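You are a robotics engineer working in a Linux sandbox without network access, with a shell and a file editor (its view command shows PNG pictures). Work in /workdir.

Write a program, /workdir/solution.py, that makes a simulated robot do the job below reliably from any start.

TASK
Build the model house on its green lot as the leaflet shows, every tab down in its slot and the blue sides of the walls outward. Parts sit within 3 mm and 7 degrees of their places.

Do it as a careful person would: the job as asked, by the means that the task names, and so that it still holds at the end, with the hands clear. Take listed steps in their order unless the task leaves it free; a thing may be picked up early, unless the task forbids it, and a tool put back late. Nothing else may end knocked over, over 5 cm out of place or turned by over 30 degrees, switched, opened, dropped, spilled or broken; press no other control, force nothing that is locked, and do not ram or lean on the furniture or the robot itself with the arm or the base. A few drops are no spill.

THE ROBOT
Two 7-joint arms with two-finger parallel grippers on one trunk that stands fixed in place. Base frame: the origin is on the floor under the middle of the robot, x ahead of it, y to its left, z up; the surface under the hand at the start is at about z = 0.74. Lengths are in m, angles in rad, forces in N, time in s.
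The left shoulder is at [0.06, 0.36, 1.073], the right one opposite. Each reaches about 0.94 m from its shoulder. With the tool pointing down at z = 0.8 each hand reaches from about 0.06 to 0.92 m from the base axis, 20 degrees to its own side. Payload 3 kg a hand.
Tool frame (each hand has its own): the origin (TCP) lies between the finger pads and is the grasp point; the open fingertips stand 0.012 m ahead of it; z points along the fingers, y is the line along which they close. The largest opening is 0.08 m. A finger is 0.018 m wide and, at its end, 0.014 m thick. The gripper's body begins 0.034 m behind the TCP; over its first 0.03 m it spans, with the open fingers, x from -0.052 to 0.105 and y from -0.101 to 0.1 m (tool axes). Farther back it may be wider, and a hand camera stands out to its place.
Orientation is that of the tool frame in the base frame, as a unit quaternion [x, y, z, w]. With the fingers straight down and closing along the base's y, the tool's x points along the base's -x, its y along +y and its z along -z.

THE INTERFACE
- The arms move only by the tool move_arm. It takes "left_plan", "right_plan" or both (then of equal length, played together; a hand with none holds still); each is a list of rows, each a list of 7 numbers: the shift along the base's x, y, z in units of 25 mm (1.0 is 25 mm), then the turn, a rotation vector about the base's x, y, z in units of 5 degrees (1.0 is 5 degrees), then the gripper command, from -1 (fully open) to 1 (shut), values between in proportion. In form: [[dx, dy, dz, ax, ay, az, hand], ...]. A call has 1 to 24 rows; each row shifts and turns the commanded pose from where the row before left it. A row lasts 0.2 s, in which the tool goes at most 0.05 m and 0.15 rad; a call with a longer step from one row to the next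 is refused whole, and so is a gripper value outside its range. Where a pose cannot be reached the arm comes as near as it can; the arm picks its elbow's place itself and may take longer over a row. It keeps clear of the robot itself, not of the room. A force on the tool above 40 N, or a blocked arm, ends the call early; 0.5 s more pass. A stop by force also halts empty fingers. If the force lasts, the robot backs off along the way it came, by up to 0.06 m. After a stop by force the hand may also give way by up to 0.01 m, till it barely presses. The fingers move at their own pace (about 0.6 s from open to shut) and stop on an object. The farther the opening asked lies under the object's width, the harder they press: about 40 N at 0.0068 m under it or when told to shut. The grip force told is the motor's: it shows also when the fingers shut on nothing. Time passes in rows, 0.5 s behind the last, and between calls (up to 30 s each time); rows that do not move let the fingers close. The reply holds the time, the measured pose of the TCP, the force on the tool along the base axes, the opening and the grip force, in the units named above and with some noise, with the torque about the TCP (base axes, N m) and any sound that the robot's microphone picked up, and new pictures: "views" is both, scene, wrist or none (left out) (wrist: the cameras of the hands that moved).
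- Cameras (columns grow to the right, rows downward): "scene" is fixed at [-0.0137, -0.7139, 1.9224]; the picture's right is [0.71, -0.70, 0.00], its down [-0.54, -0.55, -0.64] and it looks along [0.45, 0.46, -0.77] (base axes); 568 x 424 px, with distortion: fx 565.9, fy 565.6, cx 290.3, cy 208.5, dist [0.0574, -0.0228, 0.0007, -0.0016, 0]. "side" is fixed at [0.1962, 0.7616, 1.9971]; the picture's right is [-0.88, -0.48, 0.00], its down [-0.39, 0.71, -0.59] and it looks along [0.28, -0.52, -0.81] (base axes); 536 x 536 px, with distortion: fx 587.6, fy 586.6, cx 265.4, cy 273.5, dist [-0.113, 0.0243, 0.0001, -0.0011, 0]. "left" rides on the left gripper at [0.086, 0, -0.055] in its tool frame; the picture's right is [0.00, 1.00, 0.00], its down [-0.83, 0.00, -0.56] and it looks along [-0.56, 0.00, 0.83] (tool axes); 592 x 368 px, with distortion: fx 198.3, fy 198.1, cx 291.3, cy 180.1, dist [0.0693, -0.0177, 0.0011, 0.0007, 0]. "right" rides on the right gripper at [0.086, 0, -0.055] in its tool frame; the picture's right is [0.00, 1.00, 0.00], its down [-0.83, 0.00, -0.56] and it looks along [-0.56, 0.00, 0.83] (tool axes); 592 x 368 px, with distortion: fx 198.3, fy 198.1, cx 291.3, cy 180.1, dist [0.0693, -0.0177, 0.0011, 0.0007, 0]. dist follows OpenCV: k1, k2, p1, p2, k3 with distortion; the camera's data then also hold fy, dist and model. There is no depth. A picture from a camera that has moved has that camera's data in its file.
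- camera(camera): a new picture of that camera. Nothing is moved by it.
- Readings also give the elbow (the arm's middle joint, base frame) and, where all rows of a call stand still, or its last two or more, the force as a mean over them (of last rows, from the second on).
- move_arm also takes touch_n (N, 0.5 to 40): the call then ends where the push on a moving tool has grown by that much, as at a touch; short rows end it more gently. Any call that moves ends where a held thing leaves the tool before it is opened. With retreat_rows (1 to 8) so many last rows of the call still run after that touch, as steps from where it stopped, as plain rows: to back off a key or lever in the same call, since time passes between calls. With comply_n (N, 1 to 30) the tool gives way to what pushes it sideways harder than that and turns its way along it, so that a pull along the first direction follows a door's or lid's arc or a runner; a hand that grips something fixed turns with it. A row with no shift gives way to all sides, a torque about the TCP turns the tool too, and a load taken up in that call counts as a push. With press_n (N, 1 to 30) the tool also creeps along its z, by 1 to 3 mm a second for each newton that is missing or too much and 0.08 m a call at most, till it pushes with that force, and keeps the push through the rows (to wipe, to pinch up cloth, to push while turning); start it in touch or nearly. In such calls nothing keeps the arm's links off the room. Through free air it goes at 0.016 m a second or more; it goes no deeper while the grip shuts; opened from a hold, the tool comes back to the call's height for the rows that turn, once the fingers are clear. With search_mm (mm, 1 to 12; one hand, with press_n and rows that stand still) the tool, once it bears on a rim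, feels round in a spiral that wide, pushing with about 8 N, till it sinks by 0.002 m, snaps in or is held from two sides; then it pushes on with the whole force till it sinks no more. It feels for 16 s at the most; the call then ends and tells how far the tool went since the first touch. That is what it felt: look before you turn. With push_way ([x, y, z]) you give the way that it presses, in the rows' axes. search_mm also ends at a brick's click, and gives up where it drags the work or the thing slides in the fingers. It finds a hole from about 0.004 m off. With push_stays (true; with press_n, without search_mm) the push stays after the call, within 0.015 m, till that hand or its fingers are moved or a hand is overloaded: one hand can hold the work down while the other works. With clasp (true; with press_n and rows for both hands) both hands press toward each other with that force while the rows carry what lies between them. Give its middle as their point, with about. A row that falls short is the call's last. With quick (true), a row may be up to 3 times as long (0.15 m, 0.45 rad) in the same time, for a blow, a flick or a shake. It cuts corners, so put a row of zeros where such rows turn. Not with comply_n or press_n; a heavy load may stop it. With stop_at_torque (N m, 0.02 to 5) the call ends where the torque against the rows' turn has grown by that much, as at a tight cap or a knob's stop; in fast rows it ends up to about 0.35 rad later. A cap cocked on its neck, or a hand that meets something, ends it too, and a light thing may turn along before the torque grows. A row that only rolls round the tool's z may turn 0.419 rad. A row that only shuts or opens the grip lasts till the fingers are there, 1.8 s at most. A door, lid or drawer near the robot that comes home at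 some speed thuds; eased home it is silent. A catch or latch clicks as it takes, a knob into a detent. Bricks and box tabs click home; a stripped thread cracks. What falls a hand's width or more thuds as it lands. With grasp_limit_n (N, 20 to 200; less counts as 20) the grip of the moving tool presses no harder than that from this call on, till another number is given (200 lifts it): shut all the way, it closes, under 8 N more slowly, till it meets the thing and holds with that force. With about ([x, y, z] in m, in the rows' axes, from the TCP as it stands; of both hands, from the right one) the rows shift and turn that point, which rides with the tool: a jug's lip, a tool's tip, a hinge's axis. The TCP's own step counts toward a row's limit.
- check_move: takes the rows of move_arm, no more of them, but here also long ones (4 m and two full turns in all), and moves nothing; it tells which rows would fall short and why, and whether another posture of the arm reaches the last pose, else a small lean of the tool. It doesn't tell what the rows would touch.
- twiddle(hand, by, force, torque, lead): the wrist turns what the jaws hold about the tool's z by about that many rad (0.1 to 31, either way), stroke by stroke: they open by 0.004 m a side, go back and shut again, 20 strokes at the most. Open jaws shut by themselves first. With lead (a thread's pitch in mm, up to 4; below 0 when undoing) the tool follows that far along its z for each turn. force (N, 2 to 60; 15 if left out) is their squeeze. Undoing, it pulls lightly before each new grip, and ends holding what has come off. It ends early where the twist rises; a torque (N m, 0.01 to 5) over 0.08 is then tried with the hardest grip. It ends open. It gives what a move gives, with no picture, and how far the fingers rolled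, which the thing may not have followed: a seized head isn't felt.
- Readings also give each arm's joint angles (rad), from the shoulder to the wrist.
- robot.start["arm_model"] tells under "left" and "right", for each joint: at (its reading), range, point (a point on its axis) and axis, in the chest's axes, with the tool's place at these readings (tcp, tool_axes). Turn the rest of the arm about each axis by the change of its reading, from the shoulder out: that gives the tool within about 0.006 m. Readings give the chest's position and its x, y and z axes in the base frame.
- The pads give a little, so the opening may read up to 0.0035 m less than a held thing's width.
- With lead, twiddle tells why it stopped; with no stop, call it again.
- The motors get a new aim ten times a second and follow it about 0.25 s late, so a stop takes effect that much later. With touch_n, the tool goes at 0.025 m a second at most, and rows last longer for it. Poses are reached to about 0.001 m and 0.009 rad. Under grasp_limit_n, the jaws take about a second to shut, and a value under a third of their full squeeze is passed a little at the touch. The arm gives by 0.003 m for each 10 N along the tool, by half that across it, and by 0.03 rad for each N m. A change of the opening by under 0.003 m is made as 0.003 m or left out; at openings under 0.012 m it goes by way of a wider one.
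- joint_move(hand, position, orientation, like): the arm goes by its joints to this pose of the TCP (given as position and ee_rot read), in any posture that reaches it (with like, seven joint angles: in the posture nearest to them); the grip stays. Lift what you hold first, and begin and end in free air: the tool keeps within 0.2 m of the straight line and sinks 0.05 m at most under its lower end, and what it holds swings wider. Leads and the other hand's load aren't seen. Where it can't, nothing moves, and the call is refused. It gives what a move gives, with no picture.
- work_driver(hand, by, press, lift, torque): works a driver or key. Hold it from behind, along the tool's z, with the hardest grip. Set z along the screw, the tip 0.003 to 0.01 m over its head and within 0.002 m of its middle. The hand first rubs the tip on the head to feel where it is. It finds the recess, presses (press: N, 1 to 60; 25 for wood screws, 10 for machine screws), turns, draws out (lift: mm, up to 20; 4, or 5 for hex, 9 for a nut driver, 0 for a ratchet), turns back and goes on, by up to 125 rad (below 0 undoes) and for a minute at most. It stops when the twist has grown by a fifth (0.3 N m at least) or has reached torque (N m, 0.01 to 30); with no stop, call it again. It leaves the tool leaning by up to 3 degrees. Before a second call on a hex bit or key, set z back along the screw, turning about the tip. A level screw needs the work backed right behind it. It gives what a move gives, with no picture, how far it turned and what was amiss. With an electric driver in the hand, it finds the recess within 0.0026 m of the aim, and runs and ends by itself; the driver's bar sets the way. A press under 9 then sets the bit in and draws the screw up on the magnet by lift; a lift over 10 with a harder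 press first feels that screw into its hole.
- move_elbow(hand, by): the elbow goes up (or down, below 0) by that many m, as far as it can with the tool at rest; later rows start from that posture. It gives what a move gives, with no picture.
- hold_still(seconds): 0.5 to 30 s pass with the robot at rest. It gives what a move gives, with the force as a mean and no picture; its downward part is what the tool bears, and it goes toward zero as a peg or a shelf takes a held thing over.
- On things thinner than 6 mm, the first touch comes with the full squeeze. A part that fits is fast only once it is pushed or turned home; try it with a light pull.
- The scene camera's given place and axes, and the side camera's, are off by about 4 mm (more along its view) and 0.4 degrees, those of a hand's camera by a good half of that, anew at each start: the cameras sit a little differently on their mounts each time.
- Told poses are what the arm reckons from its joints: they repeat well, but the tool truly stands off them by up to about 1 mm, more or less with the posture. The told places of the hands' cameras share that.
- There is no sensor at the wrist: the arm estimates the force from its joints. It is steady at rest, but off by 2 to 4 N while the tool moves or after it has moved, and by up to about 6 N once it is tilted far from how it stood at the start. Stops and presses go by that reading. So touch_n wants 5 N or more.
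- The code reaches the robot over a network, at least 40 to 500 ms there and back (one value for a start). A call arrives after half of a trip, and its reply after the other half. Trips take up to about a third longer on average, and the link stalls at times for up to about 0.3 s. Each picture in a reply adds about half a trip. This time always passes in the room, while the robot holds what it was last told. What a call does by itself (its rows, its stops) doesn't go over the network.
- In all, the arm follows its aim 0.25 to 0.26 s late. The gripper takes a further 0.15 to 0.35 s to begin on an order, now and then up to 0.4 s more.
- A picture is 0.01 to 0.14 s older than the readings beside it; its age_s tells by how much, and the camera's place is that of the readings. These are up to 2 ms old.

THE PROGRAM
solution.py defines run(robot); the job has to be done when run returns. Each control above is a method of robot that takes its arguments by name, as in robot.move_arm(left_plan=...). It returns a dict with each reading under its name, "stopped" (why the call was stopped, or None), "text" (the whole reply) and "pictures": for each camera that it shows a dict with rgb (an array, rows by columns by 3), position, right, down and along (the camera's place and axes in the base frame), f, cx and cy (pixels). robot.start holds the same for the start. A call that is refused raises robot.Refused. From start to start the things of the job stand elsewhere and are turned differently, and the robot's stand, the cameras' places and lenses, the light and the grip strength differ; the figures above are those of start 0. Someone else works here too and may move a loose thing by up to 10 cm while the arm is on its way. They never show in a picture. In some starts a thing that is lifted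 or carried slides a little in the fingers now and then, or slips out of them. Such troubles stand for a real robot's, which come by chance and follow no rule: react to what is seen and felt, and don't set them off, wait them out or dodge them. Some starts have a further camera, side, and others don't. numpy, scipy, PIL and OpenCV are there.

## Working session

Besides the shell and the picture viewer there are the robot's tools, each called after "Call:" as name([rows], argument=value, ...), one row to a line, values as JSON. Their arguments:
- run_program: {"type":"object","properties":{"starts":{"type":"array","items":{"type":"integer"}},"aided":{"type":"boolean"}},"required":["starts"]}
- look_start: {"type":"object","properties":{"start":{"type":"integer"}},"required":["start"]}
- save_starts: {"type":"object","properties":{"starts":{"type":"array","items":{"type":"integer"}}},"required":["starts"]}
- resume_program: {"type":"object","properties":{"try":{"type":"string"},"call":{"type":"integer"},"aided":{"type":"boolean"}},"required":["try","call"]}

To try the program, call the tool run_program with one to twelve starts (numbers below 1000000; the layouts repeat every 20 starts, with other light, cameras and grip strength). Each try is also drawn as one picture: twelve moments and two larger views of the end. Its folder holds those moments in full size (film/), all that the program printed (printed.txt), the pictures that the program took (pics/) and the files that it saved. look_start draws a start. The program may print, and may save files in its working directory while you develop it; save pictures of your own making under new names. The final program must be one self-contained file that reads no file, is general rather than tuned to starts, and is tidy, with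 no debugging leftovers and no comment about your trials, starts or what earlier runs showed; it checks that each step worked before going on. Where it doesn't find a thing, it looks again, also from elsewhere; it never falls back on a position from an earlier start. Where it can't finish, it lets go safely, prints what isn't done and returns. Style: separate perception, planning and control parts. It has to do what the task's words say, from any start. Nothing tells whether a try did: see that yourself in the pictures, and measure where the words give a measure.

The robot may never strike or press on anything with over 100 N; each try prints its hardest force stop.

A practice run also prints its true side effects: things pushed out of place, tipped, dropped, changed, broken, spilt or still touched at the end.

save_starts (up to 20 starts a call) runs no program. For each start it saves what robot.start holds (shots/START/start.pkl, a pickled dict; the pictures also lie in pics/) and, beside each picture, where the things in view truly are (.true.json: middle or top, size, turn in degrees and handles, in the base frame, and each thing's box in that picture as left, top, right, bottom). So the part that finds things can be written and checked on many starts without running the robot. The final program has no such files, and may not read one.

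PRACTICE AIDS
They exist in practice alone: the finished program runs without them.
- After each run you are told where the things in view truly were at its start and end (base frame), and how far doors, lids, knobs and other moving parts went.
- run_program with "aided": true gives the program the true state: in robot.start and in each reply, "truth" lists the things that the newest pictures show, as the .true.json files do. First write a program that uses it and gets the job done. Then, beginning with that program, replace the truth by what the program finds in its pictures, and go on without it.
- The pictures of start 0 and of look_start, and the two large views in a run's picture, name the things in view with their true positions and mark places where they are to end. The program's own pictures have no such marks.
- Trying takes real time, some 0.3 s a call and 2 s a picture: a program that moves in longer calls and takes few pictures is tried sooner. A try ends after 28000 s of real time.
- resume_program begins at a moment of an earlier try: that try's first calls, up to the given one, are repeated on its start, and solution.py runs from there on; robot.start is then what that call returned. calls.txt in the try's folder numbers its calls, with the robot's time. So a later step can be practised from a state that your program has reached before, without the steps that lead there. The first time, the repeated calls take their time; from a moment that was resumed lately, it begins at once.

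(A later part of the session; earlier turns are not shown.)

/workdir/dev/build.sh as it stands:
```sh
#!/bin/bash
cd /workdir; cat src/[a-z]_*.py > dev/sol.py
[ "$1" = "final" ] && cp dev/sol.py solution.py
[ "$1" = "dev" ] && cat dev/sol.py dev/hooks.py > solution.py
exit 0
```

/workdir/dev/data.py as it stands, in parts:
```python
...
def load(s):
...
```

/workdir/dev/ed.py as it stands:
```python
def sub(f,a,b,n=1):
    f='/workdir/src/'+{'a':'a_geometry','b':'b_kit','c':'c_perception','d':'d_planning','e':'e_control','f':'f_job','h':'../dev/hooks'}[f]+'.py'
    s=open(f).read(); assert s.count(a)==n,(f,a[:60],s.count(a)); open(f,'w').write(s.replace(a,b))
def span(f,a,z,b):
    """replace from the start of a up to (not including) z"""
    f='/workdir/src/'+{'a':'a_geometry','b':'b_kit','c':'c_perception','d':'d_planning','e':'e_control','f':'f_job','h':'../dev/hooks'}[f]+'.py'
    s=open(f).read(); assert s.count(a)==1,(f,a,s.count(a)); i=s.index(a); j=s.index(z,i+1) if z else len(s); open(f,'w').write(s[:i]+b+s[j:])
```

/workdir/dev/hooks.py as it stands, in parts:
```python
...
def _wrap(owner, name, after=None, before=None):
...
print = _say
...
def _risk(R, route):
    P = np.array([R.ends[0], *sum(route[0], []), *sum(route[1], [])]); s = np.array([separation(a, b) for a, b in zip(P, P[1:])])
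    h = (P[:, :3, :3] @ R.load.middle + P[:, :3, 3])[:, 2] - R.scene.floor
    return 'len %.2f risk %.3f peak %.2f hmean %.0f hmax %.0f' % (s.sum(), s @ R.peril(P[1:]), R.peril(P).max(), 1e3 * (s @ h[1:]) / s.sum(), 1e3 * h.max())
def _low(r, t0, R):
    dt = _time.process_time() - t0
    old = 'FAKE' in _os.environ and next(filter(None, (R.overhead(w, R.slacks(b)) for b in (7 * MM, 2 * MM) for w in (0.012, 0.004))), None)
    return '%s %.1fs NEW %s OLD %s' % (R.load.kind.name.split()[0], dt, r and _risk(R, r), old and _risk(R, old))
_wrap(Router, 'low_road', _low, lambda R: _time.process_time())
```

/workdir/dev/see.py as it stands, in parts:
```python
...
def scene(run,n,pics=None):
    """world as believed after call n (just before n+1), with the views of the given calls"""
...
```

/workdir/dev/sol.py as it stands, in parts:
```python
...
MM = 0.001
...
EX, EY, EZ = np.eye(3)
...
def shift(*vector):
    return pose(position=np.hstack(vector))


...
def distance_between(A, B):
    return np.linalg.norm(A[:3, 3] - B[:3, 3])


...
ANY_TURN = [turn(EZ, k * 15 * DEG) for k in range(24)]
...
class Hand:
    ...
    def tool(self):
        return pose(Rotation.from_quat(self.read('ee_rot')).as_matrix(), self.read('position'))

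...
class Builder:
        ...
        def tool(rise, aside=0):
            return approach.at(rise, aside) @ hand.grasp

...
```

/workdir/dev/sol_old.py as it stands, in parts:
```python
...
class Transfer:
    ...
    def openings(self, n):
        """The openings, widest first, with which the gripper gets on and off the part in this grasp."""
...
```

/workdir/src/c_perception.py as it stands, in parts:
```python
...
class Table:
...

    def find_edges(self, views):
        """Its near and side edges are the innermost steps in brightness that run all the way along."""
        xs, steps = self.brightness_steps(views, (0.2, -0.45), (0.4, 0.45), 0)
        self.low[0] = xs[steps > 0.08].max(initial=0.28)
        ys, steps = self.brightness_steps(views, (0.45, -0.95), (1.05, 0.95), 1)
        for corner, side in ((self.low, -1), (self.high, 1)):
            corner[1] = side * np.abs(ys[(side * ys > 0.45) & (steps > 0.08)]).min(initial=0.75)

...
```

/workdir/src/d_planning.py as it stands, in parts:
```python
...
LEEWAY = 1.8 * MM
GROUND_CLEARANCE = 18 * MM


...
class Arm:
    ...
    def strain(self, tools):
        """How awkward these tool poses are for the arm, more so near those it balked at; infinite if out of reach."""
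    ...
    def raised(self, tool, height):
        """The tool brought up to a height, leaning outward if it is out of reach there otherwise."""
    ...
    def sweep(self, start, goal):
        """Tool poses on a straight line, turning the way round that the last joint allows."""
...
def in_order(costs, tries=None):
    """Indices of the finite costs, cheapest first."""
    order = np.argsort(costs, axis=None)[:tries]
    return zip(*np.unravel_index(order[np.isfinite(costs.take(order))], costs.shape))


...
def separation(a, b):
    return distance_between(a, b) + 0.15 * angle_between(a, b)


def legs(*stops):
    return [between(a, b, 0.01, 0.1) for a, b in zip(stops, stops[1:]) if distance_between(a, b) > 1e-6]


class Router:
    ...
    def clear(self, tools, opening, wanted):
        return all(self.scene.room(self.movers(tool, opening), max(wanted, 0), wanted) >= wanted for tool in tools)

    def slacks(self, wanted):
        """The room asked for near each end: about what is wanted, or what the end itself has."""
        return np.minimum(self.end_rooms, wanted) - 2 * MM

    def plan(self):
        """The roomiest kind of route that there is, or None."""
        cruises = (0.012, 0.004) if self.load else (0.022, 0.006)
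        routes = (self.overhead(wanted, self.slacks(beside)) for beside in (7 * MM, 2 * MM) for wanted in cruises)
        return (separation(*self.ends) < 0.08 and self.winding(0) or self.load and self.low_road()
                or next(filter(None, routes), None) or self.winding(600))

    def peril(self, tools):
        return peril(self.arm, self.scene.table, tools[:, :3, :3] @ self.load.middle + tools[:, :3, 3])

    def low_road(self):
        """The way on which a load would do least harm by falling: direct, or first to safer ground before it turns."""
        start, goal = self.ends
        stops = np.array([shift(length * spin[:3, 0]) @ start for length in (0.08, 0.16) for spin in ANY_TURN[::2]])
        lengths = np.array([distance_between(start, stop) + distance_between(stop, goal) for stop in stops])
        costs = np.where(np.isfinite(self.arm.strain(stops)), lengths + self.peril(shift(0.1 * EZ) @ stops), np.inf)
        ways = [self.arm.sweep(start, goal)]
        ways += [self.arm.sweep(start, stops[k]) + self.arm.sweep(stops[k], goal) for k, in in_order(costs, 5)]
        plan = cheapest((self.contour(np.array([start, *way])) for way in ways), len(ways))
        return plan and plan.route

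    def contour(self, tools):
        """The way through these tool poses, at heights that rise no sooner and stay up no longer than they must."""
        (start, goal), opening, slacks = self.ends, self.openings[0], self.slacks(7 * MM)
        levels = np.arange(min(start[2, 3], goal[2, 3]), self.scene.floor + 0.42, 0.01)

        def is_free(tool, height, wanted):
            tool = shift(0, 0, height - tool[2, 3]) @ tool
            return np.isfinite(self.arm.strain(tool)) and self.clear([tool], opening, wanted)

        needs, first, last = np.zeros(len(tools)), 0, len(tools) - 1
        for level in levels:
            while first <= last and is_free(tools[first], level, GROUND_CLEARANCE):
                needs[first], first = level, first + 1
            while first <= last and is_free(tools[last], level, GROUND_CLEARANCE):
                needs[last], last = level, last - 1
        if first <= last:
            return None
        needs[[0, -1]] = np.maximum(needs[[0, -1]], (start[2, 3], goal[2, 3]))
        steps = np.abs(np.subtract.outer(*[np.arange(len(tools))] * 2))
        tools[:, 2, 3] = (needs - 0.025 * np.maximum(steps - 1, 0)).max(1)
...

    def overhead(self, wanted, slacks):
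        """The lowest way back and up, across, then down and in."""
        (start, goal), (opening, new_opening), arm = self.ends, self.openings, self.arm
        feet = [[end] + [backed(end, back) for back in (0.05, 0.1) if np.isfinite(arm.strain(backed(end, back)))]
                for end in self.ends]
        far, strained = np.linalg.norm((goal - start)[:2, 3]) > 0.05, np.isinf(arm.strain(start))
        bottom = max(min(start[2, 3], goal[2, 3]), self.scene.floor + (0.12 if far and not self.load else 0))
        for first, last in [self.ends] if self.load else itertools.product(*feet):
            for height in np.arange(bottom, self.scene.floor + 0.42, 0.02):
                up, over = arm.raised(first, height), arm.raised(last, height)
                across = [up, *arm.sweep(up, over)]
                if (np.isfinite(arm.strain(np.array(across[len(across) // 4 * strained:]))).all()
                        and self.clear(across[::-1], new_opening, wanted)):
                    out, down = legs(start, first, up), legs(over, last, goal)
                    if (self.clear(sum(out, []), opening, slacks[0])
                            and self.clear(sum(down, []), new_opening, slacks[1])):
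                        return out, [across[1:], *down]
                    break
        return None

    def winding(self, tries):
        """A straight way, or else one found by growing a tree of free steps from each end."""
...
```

```bash
cd /workdir/dev; cat > /tmp/p.py <<'E'
from ed import *
sub('d','''GROUND_CLEARANCE = 18 * MM
''','')
span('d','''    def plan(self):
        """The roomiest kind''','''    def overhead(self''','''    def plan(self):
        """The roomiest kind of route that there is, or None; a load goes where it would do least harm by falling."""
        nearby = separation(*self.ends) < 0.08 and self.winding(0)
        if nearby:
            return nearby
        cruises = (0.012, 0.004) if self.load else (0.022, 0.006)
        routes = (self.overhead(wanted, self.slacks(beside)) for beside in (7 * MM, 2 * MM) for wanted in cruises)
        route = next(filter(None, routes), None)
        if self.load:
            route = min(filter(None, [route, *map(self.contour, self.ground_tracks())]), key=self.exposure, default=None)
        return route or self.winding(600)

    def peril(self, tools):
        return peril(self.arm, self.scene.table, tools[:, :3, :3] @ self.load.middle + tools[:, :3, 3])

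    def exposure(self, route):
        """The length of a route, each stretch weighted by the harm that a fall of the load would do there."""
        path = np.array(sum([*route[0], *route[1]], [self.ends[0]]))
        return [separation(a, b) for a, b in zip(path, path[1:])] @ (0.15 + self.peril(path[1:]))

    def ground_tracks(self):
        """Ways across for a load, whatever their height: direct, or first to safer ground before it is turned."""
        start, goal = self.ends
        stops = np.array([shift(length * spin[:3, 0]) @ start for length in (0.08, 0.16) for spin in ANY_TURN[::2]])
        lengths = np.array([distance_between(start, stop) + distance_between(stop, goal) for stop in stops])
        costs = np.where(np.isfinite(self.arm.strain(stops)), lengths + self.peril(shift(0.1 * EZ) @ stops), np.inf)
        return [[start, *self.arm.sweep(start, goal)],
                *([start, *self.arm.sweep(start, stops[k]), *self.arm.sweep(stops[k], goal)]
                  for k, in in_order(costs, 5))]

    def contour(self, track):
        """The way along a track that climbs no sooner, and stays up no longer, than it must."""
        (start, goal), opening, arm, slacks = self.ends, self.openings[0], self.arm, self.slacks(7 * MM)
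        bottom = min(start[2, 3], goal[2, 3])
        track = [shift(0, 0, bottom - tool[2, 3]) @ tool for tool in track]

        def is_free(tool):
            return np.isfinite(arm.strain(tool)) and self.clear([tool], opening, 0.012)

        needs, first, last = np.zeros(len(track)), 0, len(track) - 1
        for height in np.arange(bottom, self.scene.floor + 0.42, 0.01):
            while first <= last and is_free(arm.raised(track[first], height)):
                needs[first], first = height, first + 1
            while first <= last and is_free(arm.raised(track[last], height)):
                needs[last], last = height, last - 1
        if first <= last:
            return None
        apart = np.abs(np.arange(len(track)) - np.arange(len(track))[:, None])
        heights = (needs + 4 * MM - 0.025 * np.maximum(apart - 1, 0)).max(1)
        heights = np.max([heights, start[2, 3] - 0.025 * apart[0], goal[2, 3] - 0.025 * apart[-1]], 0)
        across = list(map(arm.raised, track, heights))
        out, down = legs(start, across[0]), legs(across[-1], goal)
        ends_clear = all(self.clear(sum(end, []), opening, slack) for end, slack in zip((out, down), slacks))
        return (out, [across[1:], *down]) if ends_clear and all(map(is_free, across)) else None

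''')
span('h','def _low(r, t0, R):','','''def _low(r, t0, R):
    if not R.load or not r or separation(*R.ends) < 0.08: return
    dt = _time.process_time() - t0
    old = 'FAKE' in _os.environ and next(filter(None, (R.overhead(w, R.slacks(b)) for b in (7 * MM, 2 * MM) for w in (0.012, 0.004))), None)
    return 'route %s %.1fs NEW %s OLD %s' % (R.load.kind.name.split()[0], dt, _risk(R, r), old and _risk(R, old))
_wrap(Router, 'plan', _low, lambda R: _time.process_time())
''')
E
PYTHONPATH=. python /tmp/p.py; ./build.sh none; python - <<'E'
import pickle
for i in range(20):
    P,T=pickle.load(open(f'/workdir/dev/world{i}.pkl','rb')); print(i,T['low'].round(2),T['high'].round(2),end=' | ')
E
echo; grep -h find_edges ../runs/0{16,18,24}*/log.txt | cut -c17- | sed 's/find_edges//' | tr -s ' ' | tr '\n' '|'; echo; (FAKE=1 timeout 560 python fake.py 4 6 > /tmp/f4.out 2>&1 &  FAKE=1 timeout 560 python fake.py 8 2 > /tmp/f8.out 2>&1; wait); cat /tmp/f4.out /tmp/f8.out; grep -h "plan route\|FAKE hit\|FAKE strain" /tmp/fake8.txt /tmp/fake6.txt | cut -c17-170
```

```text
0 [ 0.28 -0.6 ] [1.1  0.69] | 1 [ 0.28 -0.64] [1.1  0.64] | 2 [ 0.28 -0.55] [1.1  0.75] | 3 [ 0.28 -0.6 ] [1.1  0.69] | 4 [ 0.28 -0.6 ] [1.1  0.69] | 5 [ 0.28 -0.6 ] [1.1 0.7] | 6 [ 0.28 -0.75] [1.1  0.55] | 7 [ 0.28 -0.55] [1.1  0.75] | 8 [ 0.28 -0.69] [1.1  0.59] | 9 [ 0.28 -0.69] [1.1 0.6] | 10 [ 0.28 -0.64] [1.1  0.64] | 11 [ 0.28 -0.6 ] [1.1  0.69] | 12 [ 0.28 -0.65] [1.1  0.64] | 13 [ 0.28 -0.6 ] [1.1  0.69] | 14 [ 0.34 -0.6 ] [1.1  0.69] | 15 [ 0.28 -0.69] [1.1 0.6] | 16 [ 0.28 -0.65] [1.1  0.64] | 17 [ 0.33 -0.65] [1.1  0.64] | 18 [ 0.28 -0.65] [1.1  0.64] | 19 [ 0.34 -0.75] [1.1  0.55] | 
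 [ 280. -595.] [1100. 690.]| [ 280. -650.] [1100. 645.]| [ 285. -545.] [1100. 745.]| [ 335. -590.] [1100. 700.]| [ 280. -595.] [1100. 690.]| [ 335. -590.] [1100. 700.]| [ 285. -750.] [1100. 545.]| [ 285. -545.] [1100. 745.]| [ 280. -650.] [1100. 655.]| [ 335. -645.] [1100. 640.]| [ 335. -695.] [1100. 590.]| [ 335. -690.] [1100. 590.]| [ 280. -650.] [1100. 645.]| [ 330. -590.] [1100. 700.]| [ 285. -645.] [1100. 645.]| [ 280. -590.] [1100. 695.]| [ 330. -595.] [1100. 695.]| [ 280. -695.] [1100. 595.]| [ 280. -640.] [1100. 645.]| [ 335. -745.] [1100. 545.]| [ 285. -550.] [1100. 735.]| [ 280. -595.] [1100. 695.]| [ 280. -650.] [1100. 640.]| [ 340. -595.] [1100. 700.]| [ 280. -595.] [1100. 695.]| [ 330. -595.] [1100. 690.]| [ 285. -745.] [1100. 545.]| [ 280. -545.] [1100. 745.]| [ 335. -700.] [1100. 590.]| [ 335. -695.] [1100. 595.]| [ 280. -645.] [1100. 650.]|
== 4
the house is built
calls 467 sim 877 cpu 169
truly unseated []
== 6
the house is built
calls 454 sim 865 cpu 329
truly unseated []
== 8
the house is built
calls 487 sim 894 cpu 184
truly unseated []
== 2
setback: the porch has to be taken anew
setback: the sign has to be taken anew
the house is built
calls 529 sim 1007 cpu 366
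truly unseated []
  plan route hall 0.5s NEW len 0.50 risk 0.031 peak 0.11 hmean 72 hmax 73 OLD len 0.50 risk 0.031 peak 0.11 hmean 72 hmax 73
  plan route cross 0.9s NEW len 0.85 risk 0.066 peak 0.27 hmean 91 hmax 126 OLD len 0.82 risk 0.121 peak 0.29 hmean 128 hmax 132
  plan route cross 0.8s NEW len 0.93 risk 0.078 peak 0.21 hmean 96 hmax 126 OLD len 0.92 risk 0.132 peak 0.27 hmean 127 hmax 132
  plan route window 0.7s NEW len 0.72 risk 0.114 peak 0.45 hmean 98 hmax 127 OLD len 0.69 risk 0.156 peak 0.49 hmean 126 hmax 133
  plan route door 0.8s NEW len 0.76 risk 0.026 peak 0.11 hmean 91 hmax 117 OLD len 0.82 risk 0.063 peak 0.15 hmean 127 hmax 133
  plan route gable 0.7s NEW len 0.81 risk 0.036 peak 0.11 hmean 86 hmax 86 OLD len 0.81 risk 0.036 peak 0.11 hmean 86 hmax 86
  plan route gable 0.9s NEW len 0.70 risk 0.058 peak 0.18 hmean 113 hmax 161 OLD len 0.73 risk 0.119 peak 0.31 hmean 155 hmax 167
  plan route porch 0.5s NEW len 0.34 risk 0.002 peak 0.02 hmean 61 hmax 62 OLD len 0.34 risk 0.002 peak 0.02 hmean 61 hmax 62
  plan route chimney 0.3s NEW len 0.13 risk 0.007 peak 0.08 hmean 96 hmax 97 OLD len 0.13 risk 0.007 peak 0.08 hmean 96 hmax 97
    plan route cypress 0.9s NEW len 0.98 risk 0.069 peak 0.77 hmean 54 hmax 81 OLD len 1.03 risk 0.212 peak 0.88 hmean 100 hmax 107
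  plan route roof 0.9s NEW len 0.51 risk 0.068 peak 0.29 hmean 131 hmax 173 OLD len 0.52 risk 0.159 peak 0.40 hmean 160 hmax 179
  plan route cherry 0.6s NEW len 0.55 risk 0.003 peak 0.03 hmean 67 hmax 70 OLD len 0.55 risk 0.003 peak 0.03 hmean 67 hmax 70
  plan route cypress 0.6s NEW len 0.87 risk 0.007 peak 0.05 hmean 43 hmax 108 OLD len 0.82 risk 0.030 peak 0.05 hmean 68 hmax 108
  plan route cypress 0.4s NEW len 0.60 risk 0.028 peak 0.17 hmean 92 hmax 107 OLD len 0.60 risk 0.028 peak 0.17 hmean 92 hmax 107
   FAKE strain left 730.0
  plan route cypress 1.1s NEW len 1.17 risk 0.120 peak 0.27 hmean 131 hmax 179 OLD len 0.96 risk 0.174 peak 0.33 hmean 185 hmax 215
  FAKE strain left 740.0
  FAKE strain left 750.0
  plan route sign 0.9s NEW len 0.98 risk 0.009 peak 0.03 hmean 68 hmax 84 OLD len 1.03 risk 0.027 peak 0.05 hmean 97 hmax 100
  plan route fence 0.8s NEW len 0.82 risk 0.009 peak 0.03 hmean 70 hmax 103 OLD len 0.85 risk 0.024 peak 0.08 hmean 95 hmax 99
  plan route hall 0.5s NEW len 0.45 risk 0.021 peak 0.07 hmean 72 hmax 72 OLD len 0.45 risk 0.021 peak 0.07 hmean 72 hmax 72
   FAKE strain left 70.0
  FAKE strain left 80.0
  plan route cross 0.8s NEW len 0.79 risk 0.067 peak 0.20 hmean 95 hmax 126 OLD len 0.78 risk 0.117 peak 0.21 hmean 128 hmax 132
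  plan route cross 0.8s NEW len 0.92 risk 0.055 peak 0.15 hmean 97 hmax 126 OLD len 0.87 risk 0.119 peak 0.20 hmean 127 hmax 132
  plan route window 0.9s NEW len 0.78 risk 0.112 peak 0.35 hmean 97 hmax 127 OLD len 0.74 risk 0.160 peak 0.37 hmean 126 hmax 133
  plan route door 0.7s NEW len 0.65 risk 0.033 peak 0.12 hmean 97 hmax 127 OLD len 0.64 risk 0.061 peak 0.16 hmean 125 hmax 133
  plan route gable 0.8s NEW len 0.74 risk 0.045 peak 0.15 hmean 87 hmax 87 OLD len 0.74 risk 0.045 peak 0.15 hmean 87 hmax 87
  plan route gable 1.0s NEW len 0.72 risk 0.063 peak 0.20 hmean 116 hmax 160 OLD len 0.75 risk 0.130 peak 0.31 hmean 155 hmax 166
  plan route porch 0.8s NEW len 0.64 risk 0.007 peak 0.02 hmean 73 hmax 93 OLD len 0.70 risk 0.018 peak 0.05 hmean 96 hmax 99
  plan route chimney 0.3s NEW len 0.18 risk 0.006 peak 0.07 hmean 96 hmax 97 OLD len 0.18 risk 0.006 peak 0.07 hmean 96 hmax 97
  plan route roof 0.8s NEW len 0.58 risk 0.059 peak 0.22 hmean 133 hmax 162 OLD len 0.58 risk 0.133 peak 0.30 hmean 161 hmax 178
  plan route cherry 0.6s NEW len 0.49 risk 0.003 peak 0.04 hmean 63 hmax 81 OLD len 0.48 risk 0.005 peak 0.07 hmean 68 hmax 70
  plan route cypress 1.3s NEW len 1.06 risk 0.180 peak 0.42 hmean 141 hmax 188 OLD len 1.15 risk 0.224 peak 0.46 hmean 170 hmax 186
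  plan route cypress 1.5s NEW len 1.03 risk 0.091 peak 0.45 hmean 97 hmax 151 OLD len 0.91 risk 0.234 peak 0.60 hmean 154 hmax 167
  plan route cypress 0.5s NEW len 0.58 risk 0.019 peak 0.10 hmean 89 hmax 104 OLD len 0.58 risk 0.019 peak 0.10 hmean 89 hmax 104
   FAKE strain right 730.0
  FAKE strain right 750.0
  plan route sign 1.0s NEW len 1.04 risk 0.020 peak 0.04 hmean 92 hmax 117 OLD len 1.07 risk 0.050 peak 0.09 hmean 118 hmax 123
  plan route fence 1.0s NEW len 0.77 risk 0.011 peak 0.05 hmean 73 hmax 102 OLD len 0.83 risk 0.043 peak 0.09 hmean 112 hmax 119
```

```bash
cd /workdir; ls; ls src dev; wc -l src/*; awk 'length>120 {print FILENAME": "FNR}' src/*; cat dev/build.sh; md5sum solution.py
```

```text
dev
pics
runs
shots
solution.py
src
start0
v
dev:
base.py
bench.py
build.sh
cal005.pkl
calls.py
collect.py
cols.pkl
data.py
e1.py
e2.py
e3.py
e4.py
e5.py
e6.py
ed.py
ends.py
ends030.txt
fake.py
fixed0.pkl
fixed4.pkl
grips.py
hooks.py
jumps.py
lg.sh
lotfit.py
ls.py
meas.py
mkw.py
mkworld.py
par.sh
replay.py
resume.py
resurvey.py
route.py
s7.py
scan.py
see.py
sheet.py
sol.py
sol_old.py
st.py
state6.pkl
stats.py
stream.py
stress.py
t1.py
t10.py
t11.py
t12.py
t13.py
t14.py
t15.py
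t16.py
t17.py
t18.py
t19.py
t2.py
t20.py
t21.py
t22.py
t23.py
t24.py
t25.py
t26.py
t27.py
t28.py
t29.py
t3.py
t30.py
t31.py
t32.py
t33.py
t34.py
t35.py
t36.py
t4.py
t40.py
t40r.py
t41.py
t42.py
t43.py
t44.py
t5.py
t50.py
t51.py
t52.py
t53.py
t54.py
t55.py
t56.py
t6.py
t60.py
t61.py
t62.py
t63.py
t7.py
t70.py
t8.py
t9.py
top.py
track.py
two.sh
util.py
world0.pkl
world1.pkl
world10.pkl
world11.pkl
world12.pkl
world13.pkl
world14.pkl
world15.pkl
world16.pkl
world17.pkl
world18.pkl
world19.pkl
world2.pkl
world3.pkl
world4.pkl
world5.pkl
world6.pkl
world7.pkl
world8.pkl
world9.pkl

src:
a_geometry.py
b_kit.py
c_perception.py
d_planning.py
e_control.py
f_job.py
   218 src/a_geometry.py
   339 src/b_kit.py
   853 src/c_perception.py
   888 src/d_planning.py
   213 src/e_control.py
   544 src/f_job.py
  3055 total
src/d_planning.py: 740
#!/bin/bash
cd /workdir; cat src/[a-z]_*.py > dev/sol.py
[ "$1" = "final" ] && cp dev/sol.py solution.py
[ "$1" = "dev" ] && cat dev/sol.py dev/hooks.py > solution.py
exit 0
c8ee18e233055f00d5a9e8f4de7aaaf0  solution.py
```

```bash
cd /workdir; diff -u /tmp/src_030/d_planning.py src/d_planning.py; diff -ru /tmp/src_030 src -x d_planning.py
```

```text
--- /tmp/src_030/d_planning.py	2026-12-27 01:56:07.267177872 +0000
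+++ src/d_planning.py	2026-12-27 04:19:03.522994554 +0000
@@ -159,11 +159,19 @@
     return apply(at, kind.skin.point[:40].astype(float))
 
 
+def peril(arm, table, points):
+    """From 0 up: how likely a thing that falls from these points is to end off the table or out of both arms' reach."""
+    reach = np.sqrt((arm.upper + arm.fore + arm.hand_length) ** 2 - (arm.shoulder[2] - table.height) ** 2)
+    away = np.linalg.norm(np.abs(points[..., :2]) - np.abs(arm.shoulder[:2]), axis=-1)
+    margin = np.minimum(table.inset(points), reach - away)
+    return np.exp(-margin / (0.01 + 0.6 * (points[..., 2] - table.height)))
+
+
 class Obstacles:
     """Things to keep clear of, the table under them if one is given, and an arm to give a wider berth."""
 
     def __init__(self, things, table=None, arm=()):
-        self.things, self.floor = [*things, *arm], table.height if table else -np.inf
+        self.things, self.table, self.floor = [*things, *arm], table, table.height if table else -np.inf
         self.berths = np.repeat([0, ARM_BERTH], [len(things), len(arm)])
         self.middles = np.array([thing.middle for thing in self.things]).reshape(-1, 3)
         self.radii = np.array([thing.kind.body.radius for thing in self.things])
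@@ -466,7 +474,8 @@
         tools = np.vstack([shift(spot) @ MEETING_TURNS for spot in spots])
         costs, spines = self.aloft_costs(giver, tools)
         costs += 10 * (tools[:, 2, 3] + self.relief.at(tools[:, :3, 3]) - 2 * self.world.table.height - 0.11)
-        return [array[costs < 4] for array in (tools, costs, spines)]
+        risks = 3 * peril(giver, self.world.table, tools[:, :3, 3])
+        return [array[costs < 4] for array in (tools, costs + risks, spines)]
 
     def meeting(self, giver, taker, relative, load, opening):
         """A pose for the giver's tool in which both arms are at ease."""
@@ -695,6 +704,10 @@
     return distance_between(a, b) + 0.15 * angle_between(a, b)
 
 
+def legs(*stops):
+    return [between(a, b, 0.01, 0.1) for a, b in zip(stops, stops[1:]) if distance_between(a, b) > 1e-6]
+
+
 class Router:
     """Finds a clear way for an arm between two tool poses; load is the held part, posed in the tool's frame.
 
@@ -716,17 +729,62 @@
         return np.minimum(self.end_rooms, wanted) - 2 * MM
 
     def plan(self):
-        """The roomiest kind of route that there is, or None."""
+        """The roomiest kind of route that there is, or None; a load goes where it would do least harm by falling."""
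+        nearby = separation(*self.ends) < 0.08 and self.winding(0)
+        if nearby:
+            return nearby
         cruises = (0.012, 0.004) if self.load else (0.022, 0.006)
         routes = (self.overhead(wanted, self.slacks(beside)) for beside in (7 * MM, 2 * MM) for wanted in cruises)
-        return (separation(*self.ends) < 0.08 and self.winding(0) or next(filter(None, routes), None)
-                or self.winding(600))
+        route = next(filter(None, routes), None)
+        if self.load:
+            route = min(filter(None, [route, *map(self.contour, self.ground_tracks())]), key=self.exposure, default=None)
+        return route or self.winding(600)
+
+    def peril(self, tools):
+        return peril(self.arm, self.scene.table, tools[:, :3, :3] @ self.load.middle + tools[:, :3, 3])
+
+    def exposure(self, route):
+        """The length of a route, each stretch weighted by the harm that a fall of the load would do there."""
+        path = np.array(sum([*route[0], *route[1]], [self.ends[0]]))
+        return [separation(a, b) for a, b in zip(path, path[1:])] @ (0.15 + self.peril(path[1:]))
+
+    def ground_tracks(self):
+        """Ways across for a load, whatever their height: direct, or first to safer ground before it is turned."""
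+        start, goal = self.ends
+        stops = np.array([shift(length * spin[:3, 0]) @ start for length in (0.08, 0.16) for spin in ANY_TURN[::2]])
+        lengths = np.array([distance_between(start, stop) + distance_between(stop, goal) for stop in stops])
+        costs = np.where(np.isfinite(self.arm.strain(stops)), lengths + self.peril(shift(0.1 * EZ) @ stops), np.inf)
+        return [[start, *self.arm.sweep(start, goal)],
+                *([start, *self.arm.sweep(start, stops[k]), *self.arm.sweep(stops[k], goal)]
+                  for k, in in_order(costs, 5))]
+
+    def contour(self, track):
+        """The way along a track that climbs no sooner, and stays up no longer, than it must."""
+        (start, goal), opening, arm, slacks = self.ends, self.openings[0], self.arm, self.slacks(7 * MM)
+        bottom = min(start[2, 3], goal[2, 3])
+        track = [shift(0, 0, bottom - tool[2, 3]) @ tool for tool in track]
+
+        def is_free(tool):
+            return np.isfinite(arm.strain(tool)) and self.clear([tool], opening, 0.012)
+
+        needs, first, last = np.zeros(len(track)), 0, len(track) - 1
+        for height in np.arange(bottom, self.scene.floor + 0.42, 0.01):
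+            while first <= last and is_free(arm.raised(track[first], height)):
+                needs[first], first = height, first + 1
+            while first <= last and is_free(arm.raised(track[last], height)):
+                needs[last], last = height, last - 1
+        if first <= last:
+            return None
+        apart = np.abs(np.arange(len(track)) - np.arange(len(track))[:, None])
+        heights = (needs + 4 * MM - 0.025 * np.maximum(apart - 1, 0)).max(1)
+        heights = np.max([heights, start[2, 3] - 0.025 * apart[0], goal[2, 3] - 0.025 * apart[-1]], 0)
+        across = list(map(arm.raised, track, heights))
+        out, down = legs(start, across[0]), legs(across[-1], goal)
+        ends_clear = all(self.clear(sum(end, []), opening, slack) for end, slack in zip((out, down), slacks))
+        return (out, [across[1:], *down]) if ends_clear and all(map(is_free, across)) else None
 
     def overhead(self, wanted, slacks):
         """The lowest way back and up, across, then down and in."""
-        def legs(*stops):
-            return [between(a, b, 0.01, 0.1) for a, b in zip(stops, stops[1:]) if distance_between(a, b) > 1e-6]
-
         (start, goal), (opening, new_opening), arm = self.ends, self.openings, self.arm
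         feet = [[end] + [backed(end, back) for back in (0.05, 0.1) if np.isfinite(arm.strain(backed(end, back)))]
                 for end in self.ends]
@@ -780,11 +838,11 @@
                 corners = (near + far[-2::-1])[::1 - 2 * side]
         if not corners:
             return None
-        legs, k = [], 0
+        way, k = [], 0
         while k < len(corners) - 1:
             k = next((n for n in range(len(corners) - 1, k + 1, -1) if joins(corners[k], corners[n])), k + 1)
-            legs.append([corners[k]])
-        return ([], legs) if early else (legs, [])
+            way.append([corners[k]])
+        return ([], way) if early else (way, [])
 
 
 def camera_tool(position, yaw, pitch):
diff -ru -x d_planning.py /tmp/src_030/c_perception.py src/c_perception.py
--- /tmp/src_030/c_perception.py	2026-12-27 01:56:07.267289082 +0000
+++ src/c_perception.py	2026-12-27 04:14:49.736888172 +0000
@@ -138,9 +138,9 @@
         xs, ys = [np.arange(low[k], high[k], cell) for k in (0, 1)]
         return np.stack(np.meshgrid(xs, ys, [self.height], indexing='ij'), -1)[:, :, 0].astype(np.float32)
 
-    def inset(self, point):
-        """How far a point lies inside the edges."""
-        return np.minimum(point[:2] - self.low, self.high - point[:2]).min()
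+    def inset(self, points):
+        """How far points lie inside the edges."""
+        return np.minimum(points[..., :2] - self.low, self.high - points[..., :2]).min(-1)
 
     def find_edges(self, views):
         """Its near and side edges are the innermost steps in brightness that run all the way along."""
```

```bash
cd /workdir; sed -n 690,888p src/d_planning.py
```

```text
    costs = np.array([arm.strain(tools) + arm.strain(shift(0.02 * EZ) @ tools) / 2 + 15 * (1 + tools[:, 2, 2])
                      for arm in arms])

    def plans():
        for a, k in in_order(costs):
            scene = Obstacles(world.known(part), world.table, arms[1 - a].parked)
            room = min(scene.room(arms[a].shape(shift(rise * EZ) @ tools[k], 0)) for rise in (-6 * MM, 0.02))
            if room >= 0:
                yield SimpleNamespace(arm=arms[a], tool=tools[k], cost=costs[a, k] + tightness(room))

    return cheapest(plans(), 10)


def separation(a, b):
    return distance_between(a, b) + 0.15 * angle_between(a, b)


def legs(*stops):
    return [between(a, b, 0.01, 0.1) for a, b in zip(stops, stops[1:]) if distance_between(a, b) > 1e-6]


class Router:
    """Finds a clear way for an arm between two tool poses; load is the held part, posed in the tool's frame.

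    A route is two lists of legs, each leg a list of tool poses; between the two the fingers change their opening.
    """

    def __init__(self, arm, load, scene, start, goal, openings):
        self.arm, self.load, self.scene, self.ends, self.openings = arm, load, scene, (start, goal), openings
        self.end_rooms = [scene.room(self.movers(end, opening), 0.01, -1) for end, opening in zip(self.ends, openings)]

    def movers(self, tool, opening):
        return self.arm.shape(tool, opening) + ([Thing(self.load.kind, tool @ self.load.pose)] if self.load else [])

    def clear(self, tools, opening, wanted):
        return all(self.scene.room(self.movers(tool, opening), max(wanted, 0), wanted) >= wanted for tool in tools)

    def slacks(self, wanted):
        """The room asked for near each end: about what is wanted, or what the end itself has."""
        return np.minimum(self.end_rooms, wanted) - 2 * MM

    def plan(self):
        """The roomiest kind of route that there is, or None; a load goes where it would do least harm by falling."""
        nearby = separation(*self.ends) < 0.08 and self.winding(0)
        if nearby:
            return nearby
        cruises = (0.012, 0.004) if self.load else (0.022, 0.006)
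        routes = (self.overhead(wanted, self.slacks(beside)) for beside in (7 * MM, 2 * MM) for wanted in cruises)
        route = next(filter(None, routes), None)
        if self.load:
            route = min(filter(None, [route, *map(self.contour, self.ground_tracks())]), key=self.exposure, default=None)
        return route or self.winding(600)

    def peril(self, tools):
        return peril(self.arm, self.scene.table, tools[:, :3, :3] @ self.load.middle + tools[:, :3, 3])

    def exposure(self, route):
        """The length of a route, each stretch weighted by the harm that a fall of the load would do there."""
        path = np.array(sum([*route[0], *route[1]], [self.ends[0]]))
        return [separation(a, b) for a, b in zip(path, path[1:])] @ (0.15 + self.peril(path[1:]))

    def ground_tracks(self):
        """Ways across for a load, whatever their height: direct, or first to safer ground before it is turned."""
        start, goal = self.ends
        stops = np.array([shift(length * spin[:3, 0]) @ start for length in (0.08, 0.16) for spin in ANY_TURN[::2]])
        lengths = np.array([distance_between(start, stop) + distance_between(stop, goal) for stop in stops])
        costs = np.where(np.isfinite(self.arm.strain(stops)), lengths + self.peril(shift(0.1 * EZ) @ stops), np.inf)
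        return [[start, *self.arm.sweep(start, goal)],
                *([start, *self.arm.sweep(start, stops[k]), *self.arm.sweep(stops[k], goal)]
                  for k, in in_order(costs, 5))]

    def contour(self, track):
        """The way along a track that climbs no sooner, and stays up no longer, than it must."""
        (start, goal), opening, arm, slacks = self.ends, self.openings[0], self.arm, self.slacks(7 * MM)
        bottom = min(start[2, 3], goal[2, 3])
        track = [shift(0, 0, bottom - tool[2, 3]) @ tool for tool in track]

        def is_free(tool):
            return np.isfinite(arm.strain(tool)) and self.clear([tool], opening, 0.012)

        needs, first, last = np.zeros(len(track)), 0, len(track) - 1
        for height in np.arange(bottom, self.scene.floor + 0.42, 0.01):
            while first <= last and is_free(arm.raised(track[first], height)):
                needs[first], first = height, first + 1
            while first <= last and is_free(arm.raised(track[last], height)):
                needs[last], last = height, last - 1
        if first <= last:
            return None
        apart = np.abs(np.arange(len(track)) - np.arange(len(track))[:, None])
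        heights = (needs + 4 * MM - 0.025 * np.maximum(apart - 1, 0)).max(1)
        heights = np.max([heights, start[2, 3] - 0.025 * apart[0], goal[2, 3] - 0.025 * apart[-1]], 0)
        across = list(map(arm.raised, track, heights))
        out, down = legs(start, across[0]), legs(across[-1], goal)
        ends_clear = all(self.clear(sum(end, []), opening, slack) for end, slack in zip((out, down), slacks))
        return (out, [across[1:], *down]) if ends_clear and all(map(is_free, across)) else None

    def overhead(self, wanted, slacks):
        """The lowest way back and up, across, then down and in."""
        (start, goal), (opening, new_opening), arm = self.ends, self.openings, self.arm
        feet = [[end] + [backed(end, back) for back in (0.05, 0.1) if np.isfinite(arm.strain(backed(end, back)))]
                for end in self.ends]
        far, strained = np.linalg.norm((goal - start)[:2, 3]) > 0.05, np.isinf(arm.strain(start))
        bottom = max(min(start[2, 3], goal[2, 3]), self.scene.floor + (0.12 if far and not self.load else 0))
        for first, last in [self.ends] if self.load else itertools.product(*feet):
            for height in np.arange(bottom, self.scene.floor + 0.42, 0.02):
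                up, over = arm.raised(first, height), arm.raised(last, height)
                across = [up, *arm.sweep(up, over)]
                if (np.isfinite(arm.strain(np.array(across[len(across) // 4 * strained:]))).all()
                        and self.clear(across[::-1], new_opening, wanted)):
                    out, down = legs(start, first, up), legs(over, last, goal)
                    if (self.clear(sum(out, []), opening, slacks[0])
                            and self.clear(sum(down, []), new_opening, slacks[1])):
                        return out, [across[1:], *down]
                    break
        return None

    def winding(self, tries):
        """A straight way, or else one found by growing a tree of free steps from each end."""
        slacks = self.slacks(2 * MM)
        early = self.clear(self.ends[:1], self.openings[1], slacks[0])
        opening = self.openings[1 if early else 0]

        def fits(tool):
            apart = np.array([separation(tool, end) for end in self.ends])
            wanted = min(0.01, *(slacks + 0.15 * apart))
            return (apart.min() < 0.03 or np.isfinite(self.arm.strain(tool))) and self.clear([tool], opening, wanted)

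        def steps(a, b):
            return list(itertools.takewhile(fits, between(a, b, 0.008, 0.06)))

        def joins(a, b):
            return all(map(fits, between(a, b, 0.008, 0.06)))

        def grow(tree, target):
            branch = min(tree, key=lambda corners: separation(corners[-1], target))
            tree.append(branch + steps(branch[-1], target)[-1:])
            return tree[-1]

        rng, trees = np.random.default_rng(0), [[[end]] for end in self.ends]
        corners = list(self.ends) if joins(*self.ends) else None
        for side in np.arange(tries) % 2:
            if corners:
                break
            root = trees[side][rng.integers(len(trees[side]))][-1]
            stray = (rng.normal(size=6) * (1, 1, 1, 4, 4, 4) + (0, 0, 0.5, 0, 0, 0)) * rng.choice([0.02, 0.05, 0.12])
            near = grow(trees[side], nudge(root, stray))
            far = grow(trees[1 - side], near[-1])
            if separation(near[-1], far[-1]) < 1e-5:
                corners = (near + far[-2::-1])[::1 - 2 * side]
        if not corners:
            return None
        way, k = [], 0
        while k < len(corners) - 1:
            k = next((n for n in range(len(corners) - 1, k + 1, -1) if joins(corners[k], corners[n])), k + 1)
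            way.append([corners[k]])
        return ([], way) if early else (way, [])


def camera_tool(position, yaw, pitch):
    """The tool pose that puts the camera here, heading along yaw and pitched this far up from straight down."""
    axes = np.array([[0, 1, 0], [1, 0, 0], [0, 0, -1.0]]).T
    return shift(position) @ turn(EZ, yaw) @ turn(EY, -pitch) @ pose(axes) @ inverse(CAMERA_ON_TOOL)


@lru_cache(None)
def sight_poses():
    """Lines of sight onto the origin, and tool poses with the camera at the origin that look along them."""
    lines, tools, askew = [], [], []
    for azimuth, elevation, aside in itertools.product(np.arange(0, 360, 15) * DEG,
                                                       np.array([24, 36, 48, 60, 74]) * DEG,
                                                       (-28 * DEG, 0, 28 * DEG)):
        lines.append(np.r_[np.cos(elevation) * np.array([np.cos(azimuth), np.sin(azimuth)]), -np.sin(elevation)])
        tools.append(camera_tool(np.zeros(3), azimuth + aside, 104 * DEG - elevation))
        askew.append(abs(aside))
    return np.array(lines), np.array(tools), np.array(askew)


def plan_view(arm, start, points, distance, scene, screens, avoid=(), elevation=50, room=0.025, along=None):
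    """A tool pose from which the camera sees these points, unlike the lines to avoid and much `along` an axis."""
    lines, tools, askew = [np.concatenate([array] * 3) for array in sight_poses()]
    ranges = np.repeat(distance * np.array([1, 1.18, 1.4]), len(lines) // 3)
    eyes = points.mean(0) - ranges[:, None] * lines
    tools[:, :3, 3] += eyes
    costs = (arm.strain(tools) + askew + 2 * (ranges / distance - 1)
             + (np.arcsin(-lines[:, 2]) / DEG - elevation) ** 2 / 900
             + np.linalg.norm(tools[:, :3, 3] - start[:3, 3], axis=1)
             + 0.1 * (3 - (tools * start)[:, :3, :3].sum((1, 2))))
    for line in avoid:
        costs += 3 * np.exp(-(np.arccos(np.clip(lines @ line, -1, 1)) / (35 * DEG)) ** 2)
    if along is not None:
        costs += 6 * np.maximum(0.7 - np.abs(lines @ along), 0)

    def plans():
        for k, in in_order(costs, 600):
            if scene.room(arm.shape(tools[k], WIDEST), room, room) >= room:
                yield SimpleNamespace(arm=arm, tool=tools[k],
                                      cost=costs[k] + 5 * screens.hidden(points, eyes[k]).mean())

    return cheapest(plans(), 30)
```

```bash
cd /workdir; cat src/e_control.py
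```

```text
# =============================================================================================
# Control
# =============================================================================================

# Strides and swings per row of 0.2 s.
TRAVEL, CARRY, CAREFUL, GUARDED, CREEP = (0.045, 0.14), (0.022, 0.1), (0.008, 0.05), (0.0025, 0.02), (0.001, 0.01)
TOUCH = 7.0
ROWS_PER_CALL = 24


class Dropped(Setback):
    def __init__(self, part):
        super().__init__('the %s slipped out of the fingers' % part.kind.name)
        self.part = part


class Lost(Setback):
    def __init__(self, thing):
        super().__init__('the %s is not seen where it was' % thing.kind.name)
        self.thing = thing


def paced(start, legs):
    """One pose per row along legs of (poses, pace); the tool comes to rest at the end of each."""
    rows = []
    for poses, (stride, swing) in legs:
        path = [rows[-1] if rows else start, *poses]
        spans = [max(distance_between(a, b) / stride, angle_between(a, b) / swing, 1e-9)
                 for a, b in zip(path, path[1:])]
        marks = np.r_[0, np.cumsum(spans)]
        for mark in np.linspace(0, marks[-1], int(np.ceil(marks[-1])) + 1)[1:]:
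            k = min(np.searchsorted(marks, mark), len(spans))
            rows.append(nudge(path[k - 1], difference(path[k], path[k - 1]) * (mark - marks[k - 1]) / spans[k - 1]))
        rows.append(path[-1])
    return rows


class Hand:
    """One arm and its gripper: moves them, and keeps track of what they hold."""

    def __init__(self, rig, name):
        self.rig, self.name, self.arm, self.eye = rig, name, Arm(name, rig.robot.start), Eye()
        self.opening, self.setbacks = WIDEST, 0
        self.aim = self.part = self.grasp = self.part_width = self.held_width = None

    def read(self, what):
        return np.array(self.rig.reading['%s_%s' % (self.name, what)])

    @property
    def tool(self):
        return pose(Rotation.from_quat(self.read('ee_rot')).as_matrix(), self.read('position'))

    @property
    def origin(self):
        """The pose from which the next rows count: the last aim, and a share of the error made in reaching it."""
        if self.aim is None or not self.is_at(self.aim, 6 * MM, 3 * DEG):
            return self.tool
        return nudge(self.aim, 0.4 * difference(self.tool, self.aim))

    @property
    def width(self):
        return float(self.read('gripper_width'))

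    @property
    def shape(self):
        return self.arm.shape(self.tool, self.width, self.read('joint angles'))

    @property
    def slouch(self):
        """How far the elbow has strayed from the top of its circle."""
        return np.linalg.norm(self.read('elbow') - self.arm.links(self.tool[:3, 3], self.tool[:3, 2]).elbow)

    def is_at(self, goal, distance, angle):
        return distance_between(self.tool, goal) < distance and angle_between(self.tool, goal) < angle

    def rows(self, poses):
        """The rows that lead from the first of these poses through the others."""
        steps = [difference(b, a) / np.repeat([25 * MM, 5 * DEG], 3) for a, b in zip(poses, poses[1:])]
        return [[*step.tolist(), 1 - float(self.opening) / 0.04] for step in steps]

    def track_load(self):
        """Carry the held part's pose along, and notice when it is gone."""
        if self.part:
            self.part.pose = self.tool @ inverse(self.grasp)
            slipped = '(%s hand): the held thing left' % self.name in (self.rig.reading['stopped'] or '')
            if slipped or self.width < 0.45 * self.held_width:
                part, self.part = self.part, None
                raise Dropped(part)

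    def follow(self, legs, pace):
        """Go through free air, and check that the hand got there."""
        if not legs:
            return
        goal = legs[-1][-1]
        stopped = self.rig.play({self: paced(self.origin, [(leg, pace) for leg in legs])})
        if not stopped and not self.is_at(goal, 3 * MM, 2 * DEG) and self.is_at(goal, 12 * MM, 5 * DEG):
            self.aim = None
            stopped = self.rig.play({self: paced(self.tool, [([goal], CAREFUL)])})
        if stopped or not self.is_at(goal, 5 * MM, 3 * DEG):
            self.arm.balk(goal)
            raise Setback('the %s hand did not get where it was sent' % self.name)

    def feel(self, *stages, touch=TOUCH):
        """Go to each (pose, pace) in turn, stopping at a touch. Returns whether something was touched."""
        return bool(self.rig.play({self: paced(self.origin, [([goal], pace) for goal, pace in stages])}, touch_n=touch))

    def ease(self):
        """Stop pushing against whatever holds the tool back."""
        if self.aim is not None and not self.is_at(self.aim, 1.2 * MM, 2 * DEG):
            self.rig.play({self: [self.tool] * 2})

    def skim(self):
        """Feel for the ground, and stop with the fingertips just clear of it. Returns how much lower that is."""
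        before = self.tool
        if self.feel((shift(0, 0, -7 * MM) @ before, CREEP)):
            self.feel((shift(0, 0, 0.5 * MM) @ self.tool, CREEP))
        return (before - self.tool)[2, 3]

    def grope(self, way, force, breadth):
        """Push along a way while feeling round for the hole."""
        self.rig.play({self: [self.origin] * 2}, press_n=force, search_mm=breadth / MM, push_way=way.tolist())
        self.aim = None

    def raise_elbow(self):
        if self.slouch > 0.07:
            self.rig.call('move_elbow', hand=self.name, by=0.2)

    def unwind(self):
        """Take up the plain posture again, if the joints have wandered from it; the hand must be in free air."""
        tool = self.tool
        plain = self.arm.plain_posture(tool)
        if self.slouch > 0.07 or abs(self.read('joint angles')[0] - plain[0]) > 0.9:
            self.rig.call('joint_move', hand=self.name, position=tool[:3, 3].tolist(),
                          orientation=Rotation.from_matrix(tool[:3, :3]).as_quat().tolist(), like=plain.tolist())

    def set_opening(self, opening):
        if abs(opening - self.opening) > 2 * MM:
            self.opening = opening
            self.rig.play({self: [self.origin]})

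    def take(self, part, grasp, width):
        """Close on a part, and check by the opening that it is between the fingers."""
        self.set_opening(0)
        if not max(width - 5 * MM, 1 * MM) < self.width < width + 4 * MM:
            raise Setback('the fingers did not close on the ' + part.kind.name)
        self.part, self.grasp, self.part_width, self.held_width, self.setbacks = part, grasp, width, self.width, 0

    def let_go(self, opening):
        """Open, and draw back along the fingers."""
        self.part = None
        self.set_opening(opening)
        self.rig.play({self: paced(self.origin, [([backed(self.tool, 12 * MM)], (0.005, 0.05)),
                                                 ([backed(self.tool, BACK_OFF)], CARRY)])})

    def set_down(self, ground):
        """Go straight down till what is held meets something, or the fingers near the ground, and let go."""
        self.feel((shift(0, 0, ground + 16 * MM - self.tool[2, 3]) @ self.tool, GUARDED))
        self.let_go(min(self.width + 12 * MM, WIDEST))


class Rig:
    """The robot: its two hands and its latest readings."""

    def __init__(self, robot):
        self.robot, self.reading = robot, robot.start
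        self.hands = [Hand(self, name) for name in ('left', 'right')]

    def other(self, hand):
        return self.hands[hand is self.hands[0]]

    def holder(self, part):
        return next((hand for hand in self.hands if hand.part is part), None)

    def hand_of(self, arm):
        return next(hand for hand in self.hands if hand.arm is arm)

    def call(self, control, **arguments):
        try:
            self.reading = getattr(self.robot, control)(**arguments)
        except self.robot.Refused as refusal:
            raise Setback(refusal) from None
        for hand in self.hands:
            hand.track_load()

    def play(self, paths, **guards):
        """Play one pose per row for each hand given. Returns why the robot stopped early, or None."""
        count = max(map(len, paths.values()))
        paths = {hand: [hand.origin, *path, *path[-1:] * (count - len(path))] for hand, path in paths.items()}
        for hand in paths:
            hand.aim = None
        for first in range(0, count, ROWS_PER_CALL):
            pieces = {hand: path[first:first + ROWS_PER_CALL + 1] for hand, path in paths.items()}
            if not all(hand.is_at(piece[0], 12 * MM, 5 * DEG) for hand, piece in pieces.items()):
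                return 'fell short'
            self.call('move_arm', **{hand.name + '_plan': hand.rows(piece) for hand, piece in pieces.items()}, **guards)
            if self.reading['stopped']:
                return self.reading['stopped']
        for hand, path in paths.items():
            hand.aim = path[-1]
        return None

    def move_both(self, goals):
        """Both empty hands at once, on straight lines high above the table."""
        if self.play({hand: paced(hand.origin, [(hand.arm.sweep(hand.tool, goal), TRAVEL)])
                      for hand, goal in zip(self.hands, goals)}):
            raise Setback('the hands were stopped on their way')

    def picture(self, hand, world):
        picture = self.robot.camera(camera=hand.name)['pictures'][hand.name]
        robot_parts = fingers(hand.tool, hand.width) + self.other(hand).shape
        return View(hand.eye, picture, robot_parts, world.known(), world.table)
```

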